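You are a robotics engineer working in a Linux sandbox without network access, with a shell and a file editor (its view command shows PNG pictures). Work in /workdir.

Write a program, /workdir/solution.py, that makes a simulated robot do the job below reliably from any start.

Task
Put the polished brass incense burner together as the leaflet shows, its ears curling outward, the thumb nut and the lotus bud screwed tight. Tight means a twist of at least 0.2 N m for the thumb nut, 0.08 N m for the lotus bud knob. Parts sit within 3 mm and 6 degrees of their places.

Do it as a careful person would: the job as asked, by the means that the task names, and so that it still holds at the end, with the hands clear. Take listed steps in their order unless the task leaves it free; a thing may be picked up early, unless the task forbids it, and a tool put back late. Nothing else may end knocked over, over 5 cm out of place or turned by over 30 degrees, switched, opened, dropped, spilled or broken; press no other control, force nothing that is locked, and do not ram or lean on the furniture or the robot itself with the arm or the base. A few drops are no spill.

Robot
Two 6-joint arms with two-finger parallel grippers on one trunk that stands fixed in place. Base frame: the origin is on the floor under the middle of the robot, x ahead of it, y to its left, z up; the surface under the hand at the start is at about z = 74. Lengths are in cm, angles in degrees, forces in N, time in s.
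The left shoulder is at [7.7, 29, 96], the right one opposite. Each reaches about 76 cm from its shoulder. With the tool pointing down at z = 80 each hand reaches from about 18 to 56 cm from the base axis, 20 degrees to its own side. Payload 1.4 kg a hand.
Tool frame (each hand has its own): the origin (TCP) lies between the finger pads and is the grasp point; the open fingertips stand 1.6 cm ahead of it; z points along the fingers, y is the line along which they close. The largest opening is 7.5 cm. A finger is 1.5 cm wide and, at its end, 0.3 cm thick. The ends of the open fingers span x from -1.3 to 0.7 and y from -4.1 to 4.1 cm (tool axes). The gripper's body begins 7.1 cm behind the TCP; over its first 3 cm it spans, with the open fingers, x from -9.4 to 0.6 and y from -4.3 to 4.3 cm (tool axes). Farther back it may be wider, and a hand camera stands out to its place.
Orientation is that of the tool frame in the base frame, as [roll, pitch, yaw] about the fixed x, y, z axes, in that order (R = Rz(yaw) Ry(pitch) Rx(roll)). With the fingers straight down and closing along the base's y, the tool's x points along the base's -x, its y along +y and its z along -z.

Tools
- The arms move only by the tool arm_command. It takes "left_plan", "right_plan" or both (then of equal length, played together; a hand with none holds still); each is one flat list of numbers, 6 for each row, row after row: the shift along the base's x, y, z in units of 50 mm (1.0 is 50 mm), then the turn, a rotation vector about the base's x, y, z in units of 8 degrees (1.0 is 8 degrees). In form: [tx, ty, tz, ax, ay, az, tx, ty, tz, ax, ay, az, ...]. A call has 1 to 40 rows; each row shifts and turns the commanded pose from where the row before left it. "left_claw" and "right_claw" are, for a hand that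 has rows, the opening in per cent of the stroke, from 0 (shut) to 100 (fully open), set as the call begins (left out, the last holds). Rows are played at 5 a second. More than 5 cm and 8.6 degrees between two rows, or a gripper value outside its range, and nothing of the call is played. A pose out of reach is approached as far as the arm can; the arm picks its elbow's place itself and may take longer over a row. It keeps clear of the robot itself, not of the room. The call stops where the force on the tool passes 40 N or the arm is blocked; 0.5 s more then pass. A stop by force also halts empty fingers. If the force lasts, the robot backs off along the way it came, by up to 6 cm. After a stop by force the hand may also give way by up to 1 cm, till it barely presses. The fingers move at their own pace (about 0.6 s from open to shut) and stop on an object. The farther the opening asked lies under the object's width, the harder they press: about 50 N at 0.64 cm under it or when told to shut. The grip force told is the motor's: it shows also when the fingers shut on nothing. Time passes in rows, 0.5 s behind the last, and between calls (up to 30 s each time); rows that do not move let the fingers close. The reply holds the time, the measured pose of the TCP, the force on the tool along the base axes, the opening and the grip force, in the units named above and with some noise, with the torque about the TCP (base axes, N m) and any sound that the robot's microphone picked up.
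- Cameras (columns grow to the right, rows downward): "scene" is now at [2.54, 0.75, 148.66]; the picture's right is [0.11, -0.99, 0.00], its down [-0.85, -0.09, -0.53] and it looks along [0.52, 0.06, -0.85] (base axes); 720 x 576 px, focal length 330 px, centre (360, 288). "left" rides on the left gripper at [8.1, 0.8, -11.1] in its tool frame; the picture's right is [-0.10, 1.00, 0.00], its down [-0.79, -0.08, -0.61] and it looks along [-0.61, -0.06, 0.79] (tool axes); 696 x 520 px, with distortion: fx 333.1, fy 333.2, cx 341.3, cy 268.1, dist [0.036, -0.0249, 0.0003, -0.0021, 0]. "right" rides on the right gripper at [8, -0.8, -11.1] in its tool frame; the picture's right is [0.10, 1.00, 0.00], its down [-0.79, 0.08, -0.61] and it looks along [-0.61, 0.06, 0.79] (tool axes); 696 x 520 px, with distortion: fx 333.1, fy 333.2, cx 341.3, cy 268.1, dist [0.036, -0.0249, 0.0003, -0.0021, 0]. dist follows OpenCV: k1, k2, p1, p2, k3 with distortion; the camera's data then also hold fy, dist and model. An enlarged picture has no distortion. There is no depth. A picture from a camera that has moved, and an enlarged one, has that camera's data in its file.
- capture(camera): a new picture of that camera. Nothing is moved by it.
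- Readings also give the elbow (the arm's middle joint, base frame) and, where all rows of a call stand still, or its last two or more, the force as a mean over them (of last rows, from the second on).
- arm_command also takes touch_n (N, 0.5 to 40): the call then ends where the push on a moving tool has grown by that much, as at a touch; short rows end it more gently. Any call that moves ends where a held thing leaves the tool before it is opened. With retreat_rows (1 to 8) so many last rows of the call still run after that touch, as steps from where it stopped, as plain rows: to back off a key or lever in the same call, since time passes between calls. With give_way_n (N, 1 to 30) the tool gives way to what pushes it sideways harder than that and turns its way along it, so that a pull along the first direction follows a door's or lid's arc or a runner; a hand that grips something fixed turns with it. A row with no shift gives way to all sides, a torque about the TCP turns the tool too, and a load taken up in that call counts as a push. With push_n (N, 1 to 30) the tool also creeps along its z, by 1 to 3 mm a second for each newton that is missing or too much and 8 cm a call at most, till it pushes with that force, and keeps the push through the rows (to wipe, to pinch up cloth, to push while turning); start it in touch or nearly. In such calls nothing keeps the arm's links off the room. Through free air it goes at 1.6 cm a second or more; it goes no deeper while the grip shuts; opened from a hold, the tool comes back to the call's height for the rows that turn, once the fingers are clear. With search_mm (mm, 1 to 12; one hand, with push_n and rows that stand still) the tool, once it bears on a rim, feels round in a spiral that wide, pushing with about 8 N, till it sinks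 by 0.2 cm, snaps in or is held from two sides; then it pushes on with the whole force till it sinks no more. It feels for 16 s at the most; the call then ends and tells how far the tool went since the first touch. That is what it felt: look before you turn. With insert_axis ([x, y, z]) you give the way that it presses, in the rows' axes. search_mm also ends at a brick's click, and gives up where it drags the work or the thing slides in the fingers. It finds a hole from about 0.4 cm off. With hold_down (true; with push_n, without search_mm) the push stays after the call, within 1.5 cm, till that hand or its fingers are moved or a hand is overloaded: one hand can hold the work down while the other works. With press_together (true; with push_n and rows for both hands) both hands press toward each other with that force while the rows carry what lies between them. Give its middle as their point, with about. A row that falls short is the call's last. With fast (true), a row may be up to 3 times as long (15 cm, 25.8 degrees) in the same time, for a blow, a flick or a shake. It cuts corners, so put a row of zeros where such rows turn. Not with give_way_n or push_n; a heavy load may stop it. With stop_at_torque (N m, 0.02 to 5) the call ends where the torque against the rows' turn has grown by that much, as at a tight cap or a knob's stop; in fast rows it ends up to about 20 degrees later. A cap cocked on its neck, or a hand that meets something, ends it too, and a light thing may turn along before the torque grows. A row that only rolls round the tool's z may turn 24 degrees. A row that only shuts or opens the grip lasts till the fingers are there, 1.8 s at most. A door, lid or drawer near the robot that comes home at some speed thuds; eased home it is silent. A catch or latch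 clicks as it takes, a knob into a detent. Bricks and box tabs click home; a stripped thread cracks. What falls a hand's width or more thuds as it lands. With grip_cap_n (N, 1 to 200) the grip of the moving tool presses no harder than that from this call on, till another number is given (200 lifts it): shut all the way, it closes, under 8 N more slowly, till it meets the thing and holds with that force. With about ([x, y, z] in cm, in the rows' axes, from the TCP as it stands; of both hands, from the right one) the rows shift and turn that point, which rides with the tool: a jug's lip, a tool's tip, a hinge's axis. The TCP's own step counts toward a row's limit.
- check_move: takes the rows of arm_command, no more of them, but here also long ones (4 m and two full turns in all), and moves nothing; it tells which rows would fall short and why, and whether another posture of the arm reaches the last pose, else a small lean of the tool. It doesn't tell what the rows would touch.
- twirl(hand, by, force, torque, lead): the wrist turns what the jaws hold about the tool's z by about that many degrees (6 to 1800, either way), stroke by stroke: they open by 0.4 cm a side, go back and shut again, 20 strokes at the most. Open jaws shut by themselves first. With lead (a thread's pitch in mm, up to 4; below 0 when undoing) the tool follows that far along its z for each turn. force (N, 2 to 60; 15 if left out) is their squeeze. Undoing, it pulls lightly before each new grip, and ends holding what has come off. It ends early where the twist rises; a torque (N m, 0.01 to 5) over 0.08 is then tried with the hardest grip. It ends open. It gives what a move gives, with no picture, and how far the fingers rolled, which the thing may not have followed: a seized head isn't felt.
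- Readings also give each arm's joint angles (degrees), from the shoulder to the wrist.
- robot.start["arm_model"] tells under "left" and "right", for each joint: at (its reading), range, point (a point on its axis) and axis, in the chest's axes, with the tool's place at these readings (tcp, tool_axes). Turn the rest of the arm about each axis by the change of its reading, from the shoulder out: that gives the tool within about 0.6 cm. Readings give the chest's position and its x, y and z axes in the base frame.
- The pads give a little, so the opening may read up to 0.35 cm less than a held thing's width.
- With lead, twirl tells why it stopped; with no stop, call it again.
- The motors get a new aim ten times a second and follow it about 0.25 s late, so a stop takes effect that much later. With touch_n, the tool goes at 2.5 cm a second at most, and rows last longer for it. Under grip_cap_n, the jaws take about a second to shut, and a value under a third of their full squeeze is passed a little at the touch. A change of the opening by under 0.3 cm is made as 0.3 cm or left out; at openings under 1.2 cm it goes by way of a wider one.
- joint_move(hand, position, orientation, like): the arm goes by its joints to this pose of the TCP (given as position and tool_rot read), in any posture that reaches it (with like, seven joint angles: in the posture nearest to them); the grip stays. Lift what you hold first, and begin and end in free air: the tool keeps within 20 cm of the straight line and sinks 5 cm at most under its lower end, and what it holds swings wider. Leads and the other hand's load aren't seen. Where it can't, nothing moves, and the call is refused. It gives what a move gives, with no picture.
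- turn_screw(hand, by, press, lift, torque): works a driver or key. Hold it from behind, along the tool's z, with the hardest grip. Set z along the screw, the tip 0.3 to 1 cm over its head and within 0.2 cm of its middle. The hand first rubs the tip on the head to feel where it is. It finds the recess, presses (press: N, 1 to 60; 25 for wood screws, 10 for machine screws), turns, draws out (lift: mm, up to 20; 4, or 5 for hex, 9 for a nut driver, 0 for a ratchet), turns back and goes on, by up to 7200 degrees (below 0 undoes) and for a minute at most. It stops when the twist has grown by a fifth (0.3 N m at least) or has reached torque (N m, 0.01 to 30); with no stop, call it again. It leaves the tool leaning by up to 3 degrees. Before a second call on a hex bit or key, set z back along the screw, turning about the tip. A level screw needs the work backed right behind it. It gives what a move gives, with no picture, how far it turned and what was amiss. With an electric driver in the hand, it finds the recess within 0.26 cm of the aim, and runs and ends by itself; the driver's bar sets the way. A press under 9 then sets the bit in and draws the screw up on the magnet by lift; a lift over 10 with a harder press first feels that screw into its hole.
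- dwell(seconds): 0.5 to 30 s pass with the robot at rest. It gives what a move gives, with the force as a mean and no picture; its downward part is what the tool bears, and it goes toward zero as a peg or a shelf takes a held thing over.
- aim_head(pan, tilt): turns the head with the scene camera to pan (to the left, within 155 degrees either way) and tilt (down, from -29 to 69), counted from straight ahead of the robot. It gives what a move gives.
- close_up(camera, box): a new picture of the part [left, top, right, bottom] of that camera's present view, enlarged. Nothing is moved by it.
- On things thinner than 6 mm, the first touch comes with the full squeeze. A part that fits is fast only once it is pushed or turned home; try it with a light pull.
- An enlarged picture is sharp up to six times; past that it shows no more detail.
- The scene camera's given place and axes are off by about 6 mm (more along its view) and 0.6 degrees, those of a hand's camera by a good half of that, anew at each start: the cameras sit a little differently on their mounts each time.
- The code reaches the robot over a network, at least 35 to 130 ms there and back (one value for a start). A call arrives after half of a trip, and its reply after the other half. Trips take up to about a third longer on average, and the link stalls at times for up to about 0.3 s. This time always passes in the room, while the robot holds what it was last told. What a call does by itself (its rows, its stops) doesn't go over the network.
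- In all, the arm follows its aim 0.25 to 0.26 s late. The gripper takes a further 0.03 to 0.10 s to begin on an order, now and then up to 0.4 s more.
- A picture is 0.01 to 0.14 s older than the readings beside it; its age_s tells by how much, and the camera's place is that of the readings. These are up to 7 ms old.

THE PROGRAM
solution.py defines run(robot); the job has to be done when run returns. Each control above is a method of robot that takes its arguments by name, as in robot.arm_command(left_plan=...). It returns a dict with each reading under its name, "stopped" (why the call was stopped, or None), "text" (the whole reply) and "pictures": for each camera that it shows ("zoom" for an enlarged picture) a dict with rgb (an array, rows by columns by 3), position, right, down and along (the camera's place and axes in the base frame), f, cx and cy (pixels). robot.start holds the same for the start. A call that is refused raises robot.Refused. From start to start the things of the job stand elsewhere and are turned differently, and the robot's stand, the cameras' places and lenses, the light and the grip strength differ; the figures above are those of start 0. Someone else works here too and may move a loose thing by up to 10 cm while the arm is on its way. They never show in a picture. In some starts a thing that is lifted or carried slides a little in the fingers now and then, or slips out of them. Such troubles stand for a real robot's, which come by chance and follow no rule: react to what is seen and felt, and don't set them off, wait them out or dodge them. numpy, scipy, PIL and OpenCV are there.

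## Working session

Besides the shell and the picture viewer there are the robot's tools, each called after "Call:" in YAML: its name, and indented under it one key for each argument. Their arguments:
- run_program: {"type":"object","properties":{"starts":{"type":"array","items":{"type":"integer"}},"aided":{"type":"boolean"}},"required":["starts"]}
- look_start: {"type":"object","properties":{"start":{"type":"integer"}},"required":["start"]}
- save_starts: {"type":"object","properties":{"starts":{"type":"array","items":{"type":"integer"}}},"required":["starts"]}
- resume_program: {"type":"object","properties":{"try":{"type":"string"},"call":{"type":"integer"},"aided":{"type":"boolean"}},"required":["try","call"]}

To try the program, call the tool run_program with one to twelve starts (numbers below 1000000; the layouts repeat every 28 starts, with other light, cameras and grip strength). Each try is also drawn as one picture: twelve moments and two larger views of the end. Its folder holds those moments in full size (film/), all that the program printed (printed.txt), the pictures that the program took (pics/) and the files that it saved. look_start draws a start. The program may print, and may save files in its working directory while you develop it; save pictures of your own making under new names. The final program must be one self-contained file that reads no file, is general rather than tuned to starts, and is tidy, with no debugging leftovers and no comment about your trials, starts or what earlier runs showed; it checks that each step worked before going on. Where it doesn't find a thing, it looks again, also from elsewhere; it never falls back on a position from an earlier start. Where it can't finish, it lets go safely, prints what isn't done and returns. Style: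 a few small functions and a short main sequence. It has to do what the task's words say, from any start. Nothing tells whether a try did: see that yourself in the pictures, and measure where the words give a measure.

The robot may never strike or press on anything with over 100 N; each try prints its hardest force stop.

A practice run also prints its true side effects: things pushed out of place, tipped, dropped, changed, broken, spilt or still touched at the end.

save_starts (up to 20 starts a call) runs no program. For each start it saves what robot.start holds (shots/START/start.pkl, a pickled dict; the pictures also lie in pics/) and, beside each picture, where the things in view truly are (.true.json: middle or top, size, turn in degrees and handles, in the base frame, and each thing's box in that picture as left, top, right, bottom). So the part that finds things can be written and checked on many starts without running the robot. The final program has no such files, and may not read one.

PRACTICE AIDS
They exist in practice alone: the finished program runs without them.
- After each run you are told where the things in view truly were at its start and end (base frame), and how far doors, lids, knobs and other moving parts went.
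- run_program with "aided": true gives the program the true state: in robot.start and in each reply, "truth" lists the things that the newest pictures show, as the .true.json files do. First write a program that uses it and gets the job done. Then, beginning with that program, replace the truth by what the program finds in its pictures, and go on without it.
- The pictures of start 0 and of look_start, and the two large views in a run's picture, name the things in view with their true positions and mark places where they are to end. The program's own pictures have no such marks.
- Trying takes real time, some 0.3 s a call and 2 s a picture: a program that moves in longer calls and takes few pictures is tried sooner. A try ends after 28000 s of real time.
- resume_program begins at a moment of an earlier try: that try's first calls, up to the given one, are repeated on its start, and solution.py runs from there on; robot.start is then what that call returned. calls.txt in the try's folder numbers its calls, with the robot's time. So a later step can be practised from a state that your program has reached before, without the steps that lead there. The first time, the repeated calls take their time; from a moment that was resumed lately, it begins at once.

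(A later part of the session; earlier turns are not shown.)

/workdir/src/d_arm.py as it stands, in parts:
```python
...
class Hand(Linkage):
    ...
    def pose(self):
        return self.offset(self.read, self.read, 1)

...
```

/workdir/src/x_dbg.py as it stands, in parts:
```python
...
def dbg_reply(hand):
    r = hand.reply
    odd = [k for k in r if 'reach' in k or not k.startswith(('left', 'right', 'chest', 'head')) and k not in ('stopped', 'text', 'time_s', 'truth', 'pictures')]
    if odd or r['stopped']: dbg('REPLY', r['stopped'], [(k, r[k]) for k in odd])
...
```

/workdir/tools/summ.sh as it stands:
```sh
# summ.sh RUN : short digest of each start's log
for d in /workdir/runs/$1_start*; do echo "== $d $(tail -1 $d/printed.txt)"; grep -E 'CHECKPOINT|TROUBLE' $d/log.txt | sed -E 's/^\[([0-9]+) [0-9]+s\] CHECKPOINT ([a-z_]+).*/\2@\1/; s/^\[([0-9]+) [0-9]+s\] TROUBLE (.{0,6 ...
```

```bash
cd /workdir; sh tools/summ.sh 047 | cut -c1-600; grep -h REPLY runs/047*/log.txt | grep -v 'torque\|left the tool' | cut -c1-200; grep -v -E '^ +\. (find|plans|   guesses)' runs/047_start25/log.txt | awk '/CHECKPOINT bowl/{f=1} f' | cut -c1-210 | head -90
```

```text
== /workdir/runs/047_start22 The incense burner is put together.
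survey@9 <<20 the left arm was stopped in row 31 (left hand): the arm was >> plinth@53 <<62 the left arm was stopped in row 9 (left hand): the held thin>> stem@103 bowl@137 thumb_nut@278 first_ear@309 second_ear@338 lid@365 <<391 the right arm was stopped in row 9 (right hand): the held th>> <<407 the right arm was stopped in row 8 (right hand): the held th>> <<426 the right arm was stopped in row 5 (right hand): the held th>> lotus_bud@582 
== /workdir/runs/047_start23 The incense burner is put together.
survey@9 plinth@32 stem@66 bowl@96 thumb_nut@230 first_ear@260 second_ear@297 lid@325 lotus_bud@465 
== /workdir/runs/047_start24 The incense burner is put together.
survey@9 plinth@56 stem@94 bowl@127 <<226 the right arm was stopped in row 27 (right hand): the held t>> thumb_nut@289 first_ear@319 second_ear@348 lid@375 lotus_bud@540 
== /workdir/runs/047_start25 Not in place: thumb nut, first ear, second ear, lid, lotus bud.
survey@10 <<22 the left arm was stopped in row 23 (left hand): the arm was >> plinth@55 stem@97 bowl@129 <<237 the right arm was stopped in row 2 (right hand): the held th>> <<266 the right arm was stopped in row 23 (right hand): the held t>> <<296 the right arm was stopped in row 4 (right hand): the held th>> <<325 the thumb nut is not in the fingers>> <<356 the right arm was stopped in row 4 (right hand): the held th>> <<387 the right arm was stopped in row 4 (right hand): the held th>> <<417 the right arm was stopped in row 4 (right hand): the held th>> <<447 the right arm was stopped in ro
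== /workdir/runs/047_start26 The incense burner is put together.
survey@9 plinth@33 stem@66 bowl@96 thumb_nut@228 first_ear@257 second_ear@292 lid@319 lotus_bud@487 
== /workdir/runs/047_start27 The incense burner is put together.
survey@9 plinth@33 stem@67 bowl@101 thumb_nut@234 first_ear@266 second_ear@297 lid@329 lotus_bud@494 
== /workdir/runs/047_start44 Not in place: plinth, stem, bowl, thumb nut, first ear, second ear, lid, lotus bud.
survey@9 <<12 the plinth is not where it was>> <<21 the plinth can't be reached>> <<31 the plinth can't be reached>> <<41 the plinth can't be reached>> <<47 the plinth can't be reached>> <<55 the plinth can't be reached>> <<63 the plinth can't be reached>> <<69 the plinth can't be reached>> <<77 the plinth can't be reached>> <<85 the plinth can't be reached>> <<91 the plinth can't be reached>> <<99 the plinth can't be reached>> 
== /workdir/runs/047_start49 The incense burner is put together.
survey@9 plinth@33 stem@67 bowl@100 thumb_nut@242 first_ear@272 second_ear@301 lid@330 lotus_bud@493 
[20 100s] REPLY stopped in row 31 (left hand): the arm was blocked; the commanded pose is now the measured one [('stops so far', 1), ('stopped in row 31 (left hand)', 'the arm was blocked; the command
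[21 103s] REPLY None [('stops so far', 1)]
[22 104s] REPLY None [('stops so far', 1)]
[23 106s] REPLY None [('stops so far', 1)]
[24 110s] REPLY None [('stops so far', 1)]
[31 130s] REPLY None [('stops so far', 1)]
[32 135s] REPLY None [('stops so far', 1)]
[34 139s] REPLY None [('stops so far', 1)]
[36 142s] REPLY None [('stops so far', 1)]
[37 143s] REPLY None [('stops so far', 1)]
[38 146s] REPLY None [('stops so far', 1)]
[39 149s] REPLY None [('stops so far', 1)]
[40 152s] REPLY None [('stops so far', 1)]
[41 155s] REPLY None [('stops so far', 1)]
[42 159s] REPLY None [('stops so far', 1)]
[43 163s] REPLY None [('stops so far', 1)]
[44 166s] REPLY None [('stops so far', 1)]
[45 167s] REPLY None [('stops so far', 1)]
[46 169s] REPLY None [('stops so far', 1)]
[47 172s] REPLY None [('stops so far', 1)]
[54 193s] REPLY None [('stops so far', 1)]
[55 195s] REPLY None [('stops so far', 1)]
[57 200s] REPLY None [('stops so far', 1)]
[59 205s] REPLY None [('stops so far', 1)]
[60 206s] REPLY None [('stops so far', 1)]
[61 210s] REPLY None [('stops so far', 1)]
[63 213s] REPLY None [('stops so far', 1)]
[64 214s] REPLY None [('stops so far', 1)]
[65 217s] REPLY None [('stops so far', 1)]
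[72 233s] REPLY None [('stops so far', 1)]
[73 237s] REPLY None [('stops so far', 1)]
[75 242s] REPLY None [('stops so far', 1)]
[77 245s] REPLY None [('stops so far', 1)]
[78 247s] REPLY None [('stops so far', 1)]
[79 250s] REPLY None [('stops so far', 1)]
[80 255s] REPLY None [('stops so far', 1)]
[81 260s] REPLY None [('stops so far', 1)]
[82 261s] REPLY None [('stops so far', 1)]
[85 270s] REPLY None [('stops so far', 1)]
[88 276s] REPLY None [('stops so far', 1)]
[89 279s] REPLY None [('stops so far', 1)]
[90 283s] REPLY None [('stops so far', 1)]
[91 286s] REPLY None [('stops so far', 1)]
[92 289s] REPLY None [('stops so far', 1)]
[93 292s] REPLY None [('stops so far', 1)]
[94 295s] REPLY None [('stops so far', 1)]
[95 299s] REPLY None [('stops so far', 1)]
[96 302s] REPLY None [('stops so far', 1)]
[99 307s] REPLY None [('stops so far', 1)]
[100 308s] REPLY None [('stops so far', 1)]
[101 310s] REPLY None [('stops so far', 1)]
[104 319s] REPLY None [('stops so far', 1)]
[105 320s] REPLY None [('stops so far', 1)]
[106 323s] REPLY None [('stops so far', 1)]
[108 329s] REPLY None [('stops so far', 1)]
[110 334s] REPLY None [('stops so far', 1)]
[112 338s] REPLY None [('stops so far', 1)]
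[113 339s] REPLY None [('stops so far', 1)]
[114 343s] REPLY None [('stops so far', 1)]
[115 351s] REPLY None [('stops so far', 1)]
[116 356s] REPLY None [('stops so far', 1)]
[117 357s] REPLY None [('stops so far', 1)]
[120 364s] REPLY None [('stops so far', 1)]
[121 367s] REPLY None [('stops so far', 1)]
[122 370s] REPLY None [('stops so far', 1)]
[125 379s] REPLY None [('stops so far', 1)]
[126 383s] REPLY None [('stops so far', 1)]
[127 387s] REPLY None [('stops so far', 1)]
[128 391s] REPLY None [('stops so far', 1)]
[129 395s] REPLY None [('stops so far', 1)]
[130 399s] REPLY None [('stops so far', 1)]
[133 417s] REPLY None [('stops so far', 1)]
[134 418s] REPLY None [('stops so far', 1)]
[135 420s] REPLY None [('stops so far', 1)]
[138 432s] REPLY None [('stops so far', 1)]
[139 433s] REPLY None [('stops so far', 1)]
[140 437s] REPLY None [('stops so far', 1)]
[142 442s] REPLY None [('stops so far', 1)]
[143 445s] REPLY None [('stops so far', 1)]
[144 446s] REPLY None [('stops so far', 1)]
[145 449s] REPLY None [('stops so far', 1)]
[146 458s] REPLY None [('stops so far', 1)]
[147 460s] REPLY None [('stops so far', 1)]
[148 466s] REPLY None [('stops so far', 1)]
[149 467s] REPLY None [('stops so far', 1)]
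[152 488s] REPLY None [('stops so far', 1)]
[155 503s] REPLY None [('stops so far', 1)]
[158 512s] REPLY None [('stops so far', 1)]
[161 520s] REPLY None [('stops so far', 1)]
[164 527s] REPLY None [('stops so far', 1)]
[165 531s] REPLY None [('stops so far', 1)]
[166 536s] REPLY None [('stops so far', 1)]
[167 546s] REPLY None [('stops so far', 1)]
[168 550s] REPLY None [('stops so far', 1)]
[171 558s] REPLY None [('stops so far', 1)]
[172 562s] REPLY None [('stops so far', 1)]
[173 571s] REPLY None [('stops so far', 1)]
[174 575s] REPLY None [('stops so far', 1)]
[177 580s] REPLY None [('stops so far', 1)]
[178 582s] REPLY None [('stops so far', 1)]
[179 588s] REPLY None [('stops so far', 1)]
[180 590s] REPLY None [('stops so far', 1)]
[181 591s] REPLY None [('stops so far', 1)]
[182 592s] REPLY None [('stops so far', 1)]
[183 594s] REPLY None [('stops so far', 1)]
[184 596s] REPLY None [('stops so far', 1)]
[185 597s] REPLY None [('stops so far', 1)]
[186 604s] REPLY None [('stops so far', 1)]
[187 605s] REPLY None [('stops so far', 1)]
[188 606s] REPLY None [('stops so far', 1)]
[189 608s] REPLY None [('stops so far', 1)]
[190 610s] REPLY None [('stops so far', 1)]
[191 611s] REPLY None [('stops so far', 1)]
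[192 613s] REPLY None [('stops so far', 1)]
[193 620s] REPLY None [('stops so far', 1)]
[194 621s] REPLY None [('stops so far', 1)]
[195 622s] REPLY None [('stops so far', 1)]
[196 624s] REPLY None [('stops so far', 1)]
[197 626s] REPLY None [('stops so far', 1)]
[198 627s] REPLY None [('stops so far', 1)]
[199 629s] REPLY None [('stops so far', 1)]
[200 636s] REPLY None [('stops so far', 1)]
[201 638s] REPLY None [('stops so far', 1)]
[202 639s] REPLY None [('stops so far', 1)]
[203 641s] REPLY None [('stops so far', 1)]
[204 642s] REPLY None [('stops so far', 1)]
[205 644s] REPLY None [('stops so far', 1)]
[206 646s] REPLY None [('stops so far', 1)]
[207 653s] REPLY None [('stops so far', 1)]
[208 654s] REPLY None [('stops so far', 1)]
[209 656s] REPLY None [('stops so far', 1)]
[210 657s] REPLY None [('stops so far', 1)]
[211 659s] REPLY None [('stops so far', 1)]
[212 660s] REPLY None [('stops so far', 1)]
[213 662s] REPLY None [('stops so far', 1)]
[214 669s] REPLY None [('stops so far', 1)]
[215 670s] REPLY None [('stops so far', 1)]
[216 671s] REPLY None [('stops so far', 1)]
[217 673s] REPLY None [('stops so far', 1)]
[218 675s] REPLY None [('stops so far', 1)]
[219 676s] REPLY None [('stops so far', 1)]
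[220 677s] REPLY None [('stops so far', 1)]
[221 685s] REPLY None [('stops so far', 1)]
[222 686s] REPLY None [('stops so far', 1)]
[223 687s] REPLY None [('stops so far', 1)]
[224 689s] REPLY None [('stops so far', 1)]
[227 694s] REPLY None [('stops so far', 1)]
[228 696s] REPLY None [('stops so far', 1)]
[229 697s] REPLY None [('stops so far', 1)]
[230 708s] REPLY None [('stops so far', 1)]
[231 710s] REPLY None [('stops so far', 1)]
[232 711s] REPLY None [('stops so far', 1)]
[233 713s] REPLY None [('stops so far', 1)]
[234 714s] REPLY None [('stops so far', 1)]
[235 717s] REPLY None [('stops so far', 1)]
[236 719s] REPLY None [('stops so far', 1)]
[237 730s] REPLY None [('stops so far', 1)]
[238 732s] REPLY None [('stops so far', 1)]
[239 734s] REPLY None [('stops so far', 1)]
[240 735s] REPLY None [('stops so far', 1)]
[241 737s] REPLY None [('stops so far', 1)]
[242 740s] REPLY None [('stops so far', 1)]
[243 742s] REPLY None [('stops so far', 1)]
[244 754s] REPLY None [('stops so far', 1)]
[245 756s] REPLY None [('stops so far', 1)]
[246 757s] REPLY None [('stops so far', 1)]
[247 759s] REPLY None [('stops so far', 1)]
[248 761s] REPLY None [('stops so far', 1)]
[249 763s] REPLY None [('stops so far', 1)]
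[250 765s] REPLY None [('stops so far', 1)]
[251 777s] REPLY None [('stops so far', 1)]
[252 779s] REPLY None [('stops so far', 1)]
[253 780s] REPLY None [('stops so far', 1)]
[254 782s] REPLY None [('stops so far', 1)]
[255 784s] REPLY None [('stops so far', 1)]
[256 786s] REPLY None [('stops so far', 1)]
[257 789s] REPLY None [('stops so far', 1)]
[259 798s] REPLY None [('stops so far', 1)]
[260 799s] REPLY None [('stops so far', 1)]
[261 800s] REPLY None [('stops so far', 1)]
[262 802s] REPLY None [('stops so far', 1)]
[263 804s] REPLY None [('stops so far', 1)]
[264 806s] REPLY None [('stops so far', 1)]
[266 809s] REPLY None [('stops so far', 1)]
[267 811s] REPLY None [('stops so far', 1)]
[268 811s] REPLY None [('stops so far', 1)]
[269 813s] REPLY None [('stops so far', 1)]
[270 814s] REPLY None [('stops so far', 1)]
[271 816s] REPLY None [('stops so far', 1)]
[273 821s] REPLY None [('stops so far', 1)]
[274 822s] REPLY None [('stops so far', 1)]
[275 822s] REPLY None [('stops so far', 1)]
[276 824s] REPLY None [('stops so far', 1)]
[279 834s] REPLY None [('stops so far', 1)]
[280 835s] REPLY None [('stops so far', 1)]
[281 836s] REPLY None [('stops so far', 1)]
[282 839s] REPLY None [('stops so far', 1)]
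[284 847s] REPLY None [('stops so far', 1)]
[286 850s] REPLY None [('stops so far', 1)]
[287 852s] REPLY None [('stops so far', 1)]
[288 855s] REPLY None [('stops so far', 1)]
[289 862s] REPLY None [('stops so far', 1)]
[290 867s] REPLY None [('stops so far', 1)]
[291 869s] REPLY None [('stops so far', 1)]
[294 883s] REPLY None [('stops so far', 1)]
[297 892s] REPLY None [('stops so far', 1)]
[298 895s] REPLY None [('stops so far', 1)]
[299 899s] REPLY None [('stops so far', 1)]
[300 903s] REPLY None [('stops so far', 1)]
[301 908s] REPLY None [('stops so far', 1)]
[302 912s] REPLY None [('stops so far', 1)]
[305 921s] REPLY None [('stops so far', 1)]
[306 922s] REPLY None [('stops so far', 1)]
[307 925s] REPLY None [('stops so far', 1)]
[310 939s] REPLY None [('stops so far', 1)]
[311 939s] REPLY None [('stops so far', 1)]
[312 943s] REPLY None [('stops so far', 1)]
[314 949s] REPLY None [('stops so far', 1)]
[316 953s] REPLY None [('stops so far', 1)]
[317 954s] REPLY None [('stops so far', 1)]
[318 958s] REPLY None [('stops so far', 1)]
[319 964s] REPLY None [('stops so far', 1)]
[320 970s] REPLY None [('stops so far', 1)]
[321 971s] REPLY None [('stops so far', 1)]
[324 999s] REPLY None [('stops so far', 1)]
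[327 1007s] REPLY None [('stops so far', 1)]
[328 1010s] REPLY None [('stops so far', 1)]
[329 1014s] REPLY None [('stops so far', 1)]
[330 1018s] REPLY None [('stops so far', 1)]
[331 1023s] REPLY None [('stops so far', 1)]
[334 1035s] REPLY None [('stops so far', 1)]
[335 1036s] REPLY None [('stops so far', 1)]
[336 1039s] REPLY None [('stops so far', 1)]
[339 1051s] REPLY None [('stops so far', 1)]
[340 1052s] REPLY None [('stops so far', 1)]
[341 1055s] REPLY None [('stops so far', 1)]
[343 1059s] REPLY None [('stops so far', 1)]
[345 1062s] REPLY None [('stops so far', 1)]
[346 1064s] REPLY None [('stops so far', 1)]
[347 1067s] REPLY None [('stops so far', 1)]
[348 1073s] REPLY None [('stops so far', 1)]
[349 1080s] REPLY None [('stops so far', 1)]
[350 1082s] REPLY None [('stops so far', 1)]
[353 1110s] REPLY None [('stops so far', 1)]
[356 1125s] REPLY None [('stops so far', 1)]
[357 1128s] REPLY None [('stops so far', 1)]
[358 1132s] REPLY None [('stops so far', 1)]
[361 1147s] REPLY None [('stops so far', 1)]
[362 1148s] REPLY None [('stops so far', 1)]
[363 1150s] REPLY None [('stops so far', 1)]
[366 1170s] REPLY None [('stops so far', 1)]
[367 1171s] REPLY None [('stops so far', 1)]
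[368 1175s] REPLY None [('stops so far', 1)]
[370 1205s] REPLY None [('stops so far', 1)]
[371 1207s] REPLY None [('stops so far', 1)]
[372 1209s] REPLY None [('stops so far', 1)]
[373 1212s] REPLY None [('stops so far', 1)]
[374 1218s] REPLY None [('stops so far', 1)]
[375 1219s] REPLY None [('stops so far', 1)]
[376 1222s] REPLY None [('stops so far', 1)]
[377 1226s] REPLY None [('stops so far', 1)]
[378 1229s] REPLY None [('stops so far', 1)]
[379 1232s] REPLY None [('stops so far', 1)]
[380 1236s] REPLY None [('stops so far', 1)]
[381 1239s] REPLY None [('stops so far', 1)]
[382 1240s] REPLY None [('stops so far', 1)]
[383 1242s] REPLY None [('stops so far', 1)]
[385 1245s] REPLY None [('stops so far', 1)]
[386 1249s] REPLY None [('stops so far', 1)]
[388 1254s] REPLY None [('stops so far', 1)]
[389 1256s] REPLY None [('stops so far', 1)]
[390 1257s] REPLY None [('stops so far', 1)]
[392 1260s] REPLY None [('stops so far', 1)]
[393 1262s] REPLY None [('stops so far', 1)]
[394 1265s] REPLY None [('stops so far', 1)]
[401 1276s] REPLY None [('stops so far', 1)]
[402 1278s] REPLY None [('stops so far', 1)]
< truncated lines 295-558 >
...684s] REPLY None [('stops so far', 1)]
[189 686s] REPLY None [('stops so far', 1)]
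[190 687s] REPLY None [('stops so far', 1)]
[191 688s] REPLY None [('stops so far', 1)]
[192 697s] REPLY None [('stops so far', 1)]
[193 698s] REPLY None [('stops so far', 1)]
[194 699s] REPLY None [('stops so far', 1)]
[195 701s] REPLY None [('stops so far', 1)]
[196 703s] REPLY None [('stops so far', 1)]
[197 704s] REPLY None [('stops so far', 1)]
[198 706s] REPLY None [('stops so far', 1)]
[199 713s] REPLY None [('stops so far', 1)]
[200 714s] REPLY None [('stops so far', 1)]
[201 716s] REPLY None [('stops so far', 1)]
[202 717s] REPLY None [('stops so far', 1)]
[203 719s] REPLY None [('stops so far', 1)]
[204 721s] REPLY None [('stops so far', 1)]
[205 722s] REPLY None [('stops so far', 1)]
[206 730s] REPLY None [('stops so far', 1)]
[207 731s] REPLY None [('stops so far', 1)]
[208 732s] REPLY None [('stops so far', 1)]
[209 734s] REPLY None [('stops so far', 1)]
[212 741s] REPLY None [('stops so far', 1)]
[213 742s] REPLY None [('stops so far', 1)]
[214 743s] REPLY None [('stops so far', 1)]
[215 755s] REPLY None [('stops so far', 1)]
[216 757s] REPLY None [('stops so far', 1)]
[217 758s] REPLY None [('stops so far', 1)]
[218 760s] REPLY None [('stops so far', 1)]
[219 761s] REPLY None [('stops so far', 1)]
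[220 764s] REPLY None [('stops so far', 1)]
[221 766s] REPLY None [('stops so far', 1)]
[222 782s] REPLY None [('stops so far', 1)]
[223 784s] REPLY None [('stops so far', 1)]
[224 786s] REPLY None [('stops so far', 1)]
[225 788s] REPLY None [('stops so far', 1)]
[226 790s] REPLY None [('stops so far', 1)]
[227 792s] REPLY None [('stops so far', 1)]
[228 795s] REPLY None [('stops so far', 1)]
[229 806s] REPLY None [('stops so far', 1)]
[230 809s] REPLY None [('stops so far', 1)]
[231 810s] REPLY None [('stops so far', 1)]
[232 812s] REPLY None [('stops so far', 1)]
[233 814s] REPLY None [('stops so far', 1)]
[234 816s] REPLY None [('stops so far', 1)]
[235 819s] REPLY None [('stops so far', 1)]
[236 832s] REPLY None [('stops so far', 1)]
[238 836s] REPLY None [('stops so far', 1)]
[239 838s] REPLY None [('stops so far', 1)]
[240 842s] REPLY None [('stops so far', 1)]
[241 846s] REPLY None [('stops so far', 1)]
[248 859s] REPLY None [('stops so far', 1)]
[249 863s] REPLY None [('stops so far', 1)]
[250 867s] REPLY None [('stops so far', 1)]
[251 868s] REPLY None [('stops so far', 1)]
[254 878s] REPLY None [('stops so far', 1)]
[257 890s] REPLY None [('stops so far', 1)]
[260 898s] REPLY None [('stops so far', 1)]
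[263 905s] REPLY None [('stops so far', 1)]
[264 907s] REPLY None [('stops so far', 1)]
[265 909s] REPLY None [('stops so far', 1)]
[267 925s] REPLY None [('stops so far', 1)]
[268 928s] REPLY None [('stops so far', 1)]
[269 933s] REPLY None [('stops so far', 1)]
[270 937s] REPLY None [('stops so far', 1)]
[277 953s] REPLY None [('stops so far', 1)]
[278 957s] REPLY None [('stops so far', 1)]
[279 958s] REPLY None [('stops so far', 1)]
[280 963s] REPLY None [('stops so far', 1)]
[281 964s] REPLY None [('stops so far', 1)]
[284 972s] REPLY None [('stops so far', 1)]
[287 981s] REPLY None [('stops so far', 1)]
[290 990s] REPLY None [('stops so far', 1)]
[293 997s] REPLY None [('stops so far', 1)]
[294 999s] REPLY None [('stops so far', 1)]
[295 1001s] REPLY None [('stops so far', 1)]
[297 1005s] REPLY None [('stops so far', 1)]
[298 1007s] REPLY None [('stops so far', 1)]
[299 1011s] REPLY None [('stops so far', 1)]
[300 1016s] REPLY None [('stops so far', 1)]
[307 1043s] REPLY None [('stops so far', 1)]
[308 1048s] REPLY None [('stops so far', 1)]
[309 1048s] REPLY None [('stops so far', 1)]
[310 1052s] REPLY None [('stops so far', 1)]
[311 1053s] REPLY None [('stops so far', 1)]
[314 1063s] REPLY None [('stops so far', 1)]
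[317 1071s] REPLY None [('stops so far', 1)]
[320 1081s] REPLY None [('stops so far', 1)]
[323 1089s] REPLY None [('stops so far', 1)]
[324 1090s] REPLY None [('stops so far', 1)]
[326 1095s] REPLY None [('stops so far', 1)]
[327 1097s] REPLY None [('stops so far', 1)]
[328 1101s] REPLY None [('stops so far', 1)]
[329 1106s] REPLY None [('stops so far', 1)]
[330 1106s] REPLY None [('stops so far', 1)]
[337 1143s] REPLY None [('stops so far', 1)]
[338 1150s] REPLY None [('stops so far', 1)]
[339 1150s] REPLY None [('stops so far', 1)]
[340 1154s] REPLY None [('stops so far', 1)]
[341 1155s] REPLY None [('stops so far', 1)]
[344 1166s] REPLY None [('stops so far', 1)]
[347 1173s] REPLY None [('stops so far', 1)]
[350 1184s] REPLY None [('stops so far', 1)]
[353 1191s] REPLY None [('stops so far', 1)]
[354 1193s] REPLY None [('stops so far', 1)]
[355 1195s] REPLY None [('stops so far', 1)]
[357 1200s] REPLY None [('stops so far', 1)]
[358 1203s] REPLY None [('stops so far', 1)]
[359 1208s] REPLY None [('stops so far', 1)]
[360 1212s] REPLY None [('stops so far', 1)]
[361 1213s] REPLY None [('stops so far', 1)]
[368 1245s] REPLY None [('stops so far', 1)]
[369 1250s] REPLY None [('stops so far', 1)]
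[370 1251s] REPLY None [('stops so far', 1)]
[371 1255s] REPLY None [('stops so far', 1)]
[372 1256s] REPLY None [('stops so far', 1)]
[375 1266s] REPLY None [('stops so far', 1)]
[378 1273s] REPLY None [('stops so far', 1)]
[381 1282s] REPLY None [('stops so far', 1)]
[384 1289s] REPLY None [('stops so far', 1)]
[385 1291s] REPLY None [('stops so far', 1)]
[386 1293s] REPLY None [('stops so far', 1)]
[388 1297s] REPLY None [('stops so far', 1)]
[389 1299s] REPLY None [('stops so far', 1)]
[390 1303s] REPLY None [('stops so far', 1)]
[391 1308s] REPLY None [('stops so far', 1)]
[398 1324s] REPLY None [('stops so far', 1)]
[399 1329s] REPLY None [('stops so far', 1)]
[400 1329s] REPLY None [('stops so far', 1)]
[401 1333s] REPLY None [('stops so far', 1)]
[402 1334s] REPLY None [('stops so far', 1)]
[405 1342s] REPLY None [('stops so far', 1)]
[408 1351s] REPLY None [('stops so far', 1)]
[411 1357s] REPLY None [('stops so far', 1)]
[414 1364s] REPLY None [('stops so far', 1)]
[415 1365s] REPLY None [('stops so far', 1)]
[416 1367s] REPLY None [('stops so far', 1)]
[418 1371s] REPLY None [('stops so far', 1)]
[419 1373s] REPLY None [('stops so far', 1)]
[420 1377s] REPLY None [('stops so far', 1)]
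[421 1381s] REPLY None [('stops so far', 1)]
[428 1390s] REPLY None [('stops so far', 1)]
[429 1394s] REPLY None [('stops so far', 1)]
[430 1395s] REPLY None [('stops so far', 1)]
[431 1398s] REPLY None [('stops so far', 1)]
[432 1399s] REPLY None [('stops so far', 1)]
[435 1406s] REPLY None [('stops so far', 1)]
[438 1412s] REPLY None [('stops so far', 1)]
[441 1418s] REPLY None [('stops so far', 1)]
[444 1424s] REPLY None [('stops so far', 1)]
[445 1426s] REPLY None [('stops so far', 1)]
[446 1427s] REPLY None [('stops so far', 1)]
[448 1430s] REPLY None [('stops so far', 1)]
[449 1432s] REPLY None [('stops so far', 1)]
[450 1436s] REPLY None [('stops so far', 1)]
[451 1441s] REPLY None [('stops so far', 1)]
[452 1441s] REPLY None [('stops so far', 1)]
[459 1455s] REPLY None [('stops so far', 1)]
[460 1459s] REPLY None [('stops so far', 1)]
[461 1460s] REPLY None [('stops so far', 1)]
[462 1464s] REPLY None [('stops so far', 1)]
[463 1465s] REPLY None [('stops so far', 1)]
[466 1473s] REPLY None [('stops so far', 1)]
[469 1480s] REPLY None [('stops so far', 1)]
[472 1488s] REPLY None [('stops so far', 1)]
[475 1493s] REPLY None [('stops so far', 1)]
[476 1495s] REPLY None [('stops so far', 1)]
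[477 1497s] REPLY None [('stops so far', 1)]
[479 1500s] REPLY None [('stops so far', 1)]
[480 1503s] REPLY None [('stops so far', 1)]
[481 1506s] REPLY None [('stops so far', 1)]
[482 1511s] REPLY None [('stops so far', 1)]
[489 1525s] REPLY None [('stops so far', 1)]
[490 1529s] REPLY None [('stops so far', 1)]
[491 1530s] REPLY None [('stops so far', 1)]
[492 1534s] REPLY None [('stops so far', 1)]
[493 1534s] REPLY None [('stops so far', 1)]
[496 1542s] REPLY None [('stops so far', 1)]
[499 1550s] REPLY None [('stops so far', 1)]
[502 1557s] REPLY None [('stops so far', 1)]
[505 1564s] REPLY None [('stops so far', 1)]
[506 1566s] REPLY None [('stops so far', 1)]
[507 1567s] REPLY None [('stops so far', 1)]
[509 1572s] REPLY None [('stops so far', 1)]
[510 1575s] REPLY None [('stops so far', 1)]
[511 1579s] REPLY None [('stops so far', 1)]
[512 1583s] REPLY None [('stops so far', 1)]
[519 1595s] REPLY None [('stops so far', 1)]
[520 1600s] REPLY None [('stops so far', 1)]
[521 1600s] REPLY None [('stops so far', 1)]
[522 1604s] REPLY None [('stops so far', 1)]
[523 1604s] REPLY None [('stops so far', 1)]
[526 1612s] REPLY None [('stops so far', 1)]
[529 1620s] REPLY None [('stops so far', 1)]
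[532 1627s] REPLY None [('stops so far', 1)]
[535 1635s] REPLY None [('stops so far', 1)]
[536 1636s] REPLY None [('stops so far', 1)]
[537 1638s] REPLY None [('stops so far', 1)]
[539 1642s] REPLY None [('stops so far', 1)]
[540 1645s] REPLY None [('stops so far', 1)]
[541 1649s] REPLY None [('stops so far', 1)]
[542 1654s] REPLY None [('stops so far', 1)]
[543 1655s] REPLY None [('stops so far', 1)]
[550 1669s] REPLY None [('stops so far', 1)]
[551 1673s] REPLY None [('stops so far', 1)]
[552 1674s] REPLY None [('stops so far', 1)]
[553 1679s] REPLY None [('stops so far', 1)]
[554 1679s] REPLY None [('stops so far', 1)]
[557 1687s] REPLY None [('stops so far', 1)]
[560 1694s] REPLY None [('stops so far', 1)]
[563 1701s] REPLY None [('stops so far', 1)]
[566 1707s] REPLY None [('stops so far', 1)]
[567 1709s] REPLY None [('stops so far', 1)]
[568 1710s] REPLY None [('stops so far', 1)]
[570 1722s] REPLY None [('stops so far', 1)]
[571 1724s] REPLY None [('stops so far', 1)]
[572 1726s] REPLY None [('stops so far', 1)]
[573 1732s] REPLY None [('stops so far', 1)]
[129 444s] CHECKPOINT bowl call 129
[129 469s] plan thumb nut 0.4 right 0 use 0 [   9   52   61   69   -1 -106] [ 54  15 101  66  -1 -90] [28. -8. 82.] [0. 0. 1.]
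      . travel left [26. 44. 98.] [34.  1. 88. 88. -3.  8.] [2.5, 2.5, 2.5, 2.5, 2.5, 2.5]
[130 479s] REPLY None [('stops so far', 1)]
[131 480s] REPLY None [('stops so far', 1)]
      . travel right [ 47.47 -30.57  83.11] [   6.   35.   78.   70.   -1. -109.] [2.5, 2.5, 2.5, 2.5, 2.5, 2.5]
[132 483s] REPLY None [('stops so far', 1)]
[133 486s] look thumb nut 0.89 jump [-0.66  0.12  0.42 -1.33 -0.21  7.78] part [ 52.81 -27.75  75.91] [-0.02  0.01  1.  ] -0.012 
[133 502s] plan thumb nut 0.41 right 0 use 0 [  8  55  56  71  -2 -99] [ 53  15 101  66  -3 -98] [28. -8. 82.] [0. 0. 1.]
[134 510s] REPLY None [('stops so far', 1)]
[135 512s] REPLY None [('stops so far', 1)]
[136 513s] REPLY None [('stops so far', 1)]
[136 513s] grip thumb nut 2.48 57.2 [ 0.09  0.07  0.23  0.34 -0.24 -0.08]
[137 517s] REPLY None [('stops so far', 1)]
[137 517s] lift 2.48 [-0.12 -0.09  0.09  0.   -0.1   0.17]
      . travel right [28.1  -8.27 89.46] [ 53.  12.  96.  75.  -3. -98.] [0.2, 1.8, 1.8, 1.8, 1.8, 1.8]
[138 522s] REPLY None [('stops so far', 1)]
      . travel left [31.98 13.78 95.  ] [-16.  -2. 101.  69.  42.  79.] [2.5, 2.5, 2.5, 2.5, 2.5, 2.5]
[139 528s] REPLY None [('stops so far', 1)]
[140 529s] REPLY None [('stops so far', 1)]
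[142 540s] observe [0.87 0.79] [0.87 0.85] jump [-1.34  0.88  0.03 -0.55  0.22 -7.18] slid [ 1.02  0.02  0.34 -0.98 -0.24  0.41]
[143 552s] REPLY None [('stops so far', 1)]
[145 558s] observe [0.87 0.75] [0.79 0.83] jump [ 0.08 -0.81 -0.33  0.46  0.37  1.52] slid [-0.01 -0.01  0.    0.3  -0.19  0.21]
[146 564s] REPLY None [('stops so far', 1)]
[148 571s] observe [0.82 0.73] [0.77 0.78] jump [-0.11  0.57  0.08 -0.77 -0.49 -0.49] slid [ 0.04 -0.04 -0.02  1.13  0.71  0.24]
[149 579s] REPLY None [('stops so far', 1)]
[151 582s] observe [0.83 0.75] [0.76 0.8 ] jump [-0.17  0.17  0.25  0.35  0.08  0.48] slid [ 0.01  0.06  0.01 -1.71  0.18 -0.4 ]
[152 586s] REPLY None [('stops so far', 1)]
[154 589s] observe [0.85 0.73] [0.78 0.79] jump [ 0.1  -0.09  0.04  0.18  0.04 -0.16] slid [-0.01  0.03  0.01 -0.51 -0.25 -0.51]
[154 589s]    miss [0.05 0.1  0.11] [ 0.34 -0.53 -0.51]
[155 593s] REPLY None [('stops so far', 1)]
[156 596s] REPLY None [('stops so far', 1)]
[157 600s] REPLY None [('stops so far', 1)]
[157 600s]    sink 1.05 [ 0.29  0.21  1.46  0.39 -0.63 -0.21] 2.48
[158 609s] REPLY None [('stops so far', 1)]
[158 609s]    rub [-0.03 -0.07  1.4  -0.2   0.19 -0.1 ]
[159 613s] REPLY None [('stops so far', 1)]
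[159 613s]    sink 0.8 [ 0.02 -0.01  0.59 -0.02  0.12  0.1 ] 2.48
[161 616s] observe [0.82 0.75] [0.82 0.77] jump [-0.05  0.07  0.03 -0.02 -0.06  0.15] slid [ 0.08  0.01 -0.   -0.39  0.67  0.3 ]
[161 616s]    seated [ 0.05  0.03  0.62 -0.62 -0.44 -0.06] 
[162 619s] REPLY None [('stops so far', 1)]
[163 621s] REPLY None [('stops so far', 1)]
[164 629s] REPLY None [('stops so far', 1)]
[164 629s]    stroke 0.62 190 [3.6, 0.1, 4.6] [0.48, -0.13, 0.08] 2.44 
[165 630s] REPLY None [('stops so far', 1)]
[166 632s] REPLY None [('stops so far', 1)]
[167 634s] REPLY None [('stops so far', 1)]
[168 635s] REPLY None [('stops so far', 1)]
[169 637s] REPLY None [('stops so far', 1)]
[170 638s] REPLY None [('stops so far', 1)]
[171 645s] REPLY None [('stops so far', 1)]
[171 645s]    stroke 0.57 190 [3.3, 0.8, 4.8] [0.33, 0.0, 0.07] 2.59 
[172 647s] REPLY None [('stops so far', 1)]
[173 648s] REPLY None [('stops so far', 1)]
[174 650s] REPLY None [('stops so far', 1)]
[175 652s] REPLY None [('stops so far', 1)]
[176 653s] REPLY None [('stops so far', 1)]
[177 654s] REPLY None [('stops so far', 1)]
[178 662s] REPLY None [('stops so far', 1)]
[178 662s]    stroke 0.51 190 [1.5, 0.8, 4.0] [0.46, -0.11, 0.08] 2.55 
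[179 664s] REPLY None [('stops so far', 1)]
[180 665s] REPLY None [('stops so far', 1)]
[181 667s] REPLY None [('stops so far', 1)]
[182 669s] REPLY None [('stops so far', 1)]
[183 670s] REPLY None [('stops so far', 1)]
[184 672s] REPLY None [('stops so far', 1)]
[185 680s] REPLY None [('stops so far', 1)]
[185 680s]    stroke 0.46 190 [3.3, -0.8, 5.5] [0.36, -0.02, 0.1] 2.59 
[186 681s] REPLY None [('stops so far', 1)]
[187 682s] REPLY None [('stops so far', 1)]
[188 684s] REPLY None [('stops so far', 1)]
[189 686s] REPLY None [('stops so far', 1)]
[190 687s] REPLY None [('stops so far', 1)]
[191 688s] REPLY None [('stops so far', 1)]
[192 697s] REPLY None [('stops so far', 1)]
[192 697s]    stroke 0.41 190 [4.9, 2.8, 4.1] [0.19, 0.12, 0.06] 2.59 
[193 698s] REPLY None [('stops so far', 1)]
[194 699s] REPLY None [('stops so far', 1)]
[195 701s] REPLY None [('stops so far', 1)]
[196 703s] REPLY None [('stops so far', 1)]
[197 704s] REPLY None [('stops so far', 1)]
[198 706s] REPLY None [('stops so far', 1)]
[199 713s] REPLY None [('stops so far', 1)]
[199 713s]    stroke 0.35 190 [3.7, 1.0, 4.8] [0.35, -0.11, 0.12] 2.55 
[200 714s] REPLY None [('stops so far', 1)]
[201 716s] REPLY None [('stops so far', 1)]
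[202 717s] REPLY None [('stops so far', 1)]
[203 719s] REPLY None [('stops so far', 1)]
[204 721s] REPLY None [('stops so far', 1)]
[205 722s] REPLY None [('stops so far', 1)]
```

```bash
cd /workdir; sed -i "s/k not in ('stopped', 'text',/k not in ('stops so far', 'stopped', 'text',/" src/x_dbg.py; cat > tools/lg.sh <<'EOF'
# lg.sh RUN FROMCALL TOCALL [WIDTH] : a filtered piece of a log, 60 lines at most
grep -v -E "^ +\. |REPLY None \[\('stops so far', [0-9]+\)\]" /workdir/runs/$1/log.txt | awk -v a=$2 -v b=$3 '{n=substr($1,2)+0} n>=a && n<=b' | sed -E 's/ [0-9]+s\]/]/; s/ +/ /g; s/; the commanded pose.*//' | cut -c1-${4:-170} | head -60
EOF
sh tools/lg.sh 047_start25 206 360; echo; sh tools/lg.sh 047_start24 205 245 | grep -v observe
```

```text
[206] stroke 0.3 190 [1.6, 0.7, 2.5] [0.28, -0.19, 0.15] 2.44 
[211] observe [0.81 0.76] [0.85 0.77] jump [ 0.03 -0.02 -0.04 0.02 -0.12 -0.02] slid 
[211] height [ 0.04 -0.02 0.26 -1.45 -0.24 0.29]
[215] stroke 0.26 190 [2.5, -1.0, 3.8] [0.5, -0.14, 0.12] 2.59 
[222] stroke 0.21 190 [3.2, 1.2, 6.4] [0.3, -0.18, 0.11] 2.48 
[229] stroke 0.16 190 [-0.4, -0.5, 3.4] [0.28, -0.08, 0.08] 2.48 
[236] stroke 0.11 190 [1.2, 0.4, 3.6] [0.21, -0.03, 0.1] 2.44 
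[237] REPLY stopped in row 2 (right hand): the held thing left the tool
[237] TROUBLE the right arm was stopped in row 2 (right hand): the held thing left the tool
[247] burner [-0.09 -0.14 0.04 -0.3 0.5 -3.08]
[247] survey 63 [('thumb ', [28.0, -8.0, 84.0, 1.0]), ('first ', [56.0, -21.0, 78.0, 1.0]), ('second', [56.0, -30.0, 78.0, 1.0]), ('lid', [43.0, -22.0, 77.0, 1.0]), ('lot
[253] observe [0.84 0.83] [0.78 0.86] jump [ 0.1 -0.03 0.05 -0.11 0.61 -3.2 ] slid 
[256] observe [0.83 0.78] [0.77 0.81] jump [-0.11 -0.76 -0.33 0.07 0.51 0.37] slid 
[259] observe [0.81 0.78] [0.79 0.8 ] jump [ 0.02 0.55 0.07 -0.49 -0.41 -0.61] slid 
[262] observe [0.83 0.79] [0.79 0.82] jump [-0.16 0.2 0.26 0.57 -0.14 0.25] slid 
[266] REPLY stopped in row 23 (right hand): the held thing left the tool
[266] TROUBLE the right arm was stopped in row 23 (right hand): the held thing left the tool
[276] burner [-0.02 -0.04 0.01 0.31 0.04 0.55]
[276] survey 63 [('thumb ', [28.0, -8.0, 84.0, 1.0]), ('first ', [56.0, -21.0, 78.0, 1.0]), ('second', [56.0, -30.0, 78.0, 1.0]), ('lid', [43.0, -22.0, 77.0, 1.0]), ('lot
[283] observe [0.83 0.81] [0.79 0.85] jump [-0. -0.08 0.04 0.38 0.1 -0.31] slid 
[286] observe [0.83 0.79] [0.78 0.82] jump [-0.06 -0.84 -0.37 -0.05 0.64 0.39] slid 
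[289] observe [0.82 0.78] [0.82 0.79] jump [ 0.02 0.51 0.08 -0.43 -0.51 -0.71] slid 
[292] observe [0.8 0.78] [0.75 0.8 ] jump [-0.3 0.28 0.26 0.39 -0.14 0.51] slid 
[296] REPLY stopped in row 4 (right hand): the held thing left the tool
[296] TROUBLE the right arm was stopped in row 4 (right hand): the held thing left the tool
[306] burner [ 0.07 -0.03 0.02 0.05 0.01 0.11]
[306] survey 63 [('thumb ', [28.0, -9.0, 84.0, 1.0]), ('first ', [56.0, -21.0, 78.0, 1.0]), ('second', [56.0, -30.0, 78.0, 1.0]), ('lid', [43.0, -22.0, 77.0, 1.0]), ('lot
[313] observe [0.82 0.79] [0.76 0.86] jump [ 0.15 -0.07 0.05 0.17 0.02 -0.02] slid 
[316] observe [0.82 0.79] [0.76 0.82] jump [-0.02 -0.74 -0.39 0.12 0.56 0.39] slid 
[319] observe [0.83 0.78] [0.82 0.8 ] jump [ 0.01 0.49 0.12 -0.4 -0.37 -0.7 ] slid 
[322] observe [0.81 0.78] [0.75 0.8 ] jump [-0.25 0.26 0.24 0.4 -0.14 0.47] slid 
[325] no grip 0.0 28.2 [-1.5, 1.6, -0.9]
[325] TROUBLE the thumb nut is not in the fingers
[336] burner [-0. 0.01 -0. 0.01 -0.06 0. ]
[336] survey 63 [('thumb ', [28.0, -8.0, 84.0, 1.0]), ('first ', [56.0, -21.0, 78.0, 1.0]), ('second', [56.0, -30.0, 78.0, 1.0]), ('lid', [43.0, -22.0, 77.0, 1.0]), ('lot
[343] observe [0.84 0.81] [0.78 0.85] jump [ 0.05 -0.06 -0.01 -0.09 0.04 -0.16] slid 
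[346] observe [0.83 0.8 ] [0.78 0.81] jump [-0.04 -0.71 -0.34 0.18 0.53 0.44] slid 
[349] observe [0.81 0.78] [0.8 0.79] jump [ 0.04 0.47 0.12 -0.45 -0.55 -0.71] slid 
[352] observe [0.81 0.79] [0.71 0.81] jump [-0.22 0.27 0.24 0.4 -0.12 0.33] slid 
[356] REPLY stopped in row 4 (right hand): the held thing left the tool
[356] TROUBLE the right arm was stopped in row 4 (right hand): the held thing left the tool

[210] stroke 0.42 190 [1.5, 2.3, 4.1] [-0.09, -0.06, 0.06] 2.45 
[215] height [-0.01 -0.03 0.26 -1.34 0.12 0.09]
[219] stroke 0.26 190 [2.4, 2.5, 4.1] [0.0, 0.01, 0.03] 2.47 
[226] REPLY stopped in row 27 (right hand): the held thing left the tool
[226] TROUBLE the right arm was stopped in row 27 (right hand): the held thing left the tool
[236] burner [-0.34 -0.16 -0.02 -0.75 0.28 -4.52]
[236] survey 68 [('thumb ', [28.0, -8.0, 84.0, 1.0]), ('first ', [58.0, -11.0, 78.0, 1.0]), ('second', [58.0, -21.0, 78.0, 1.0]), ('lid', [46.0, -13.0, 78.0, 1.0]), ('lot
```

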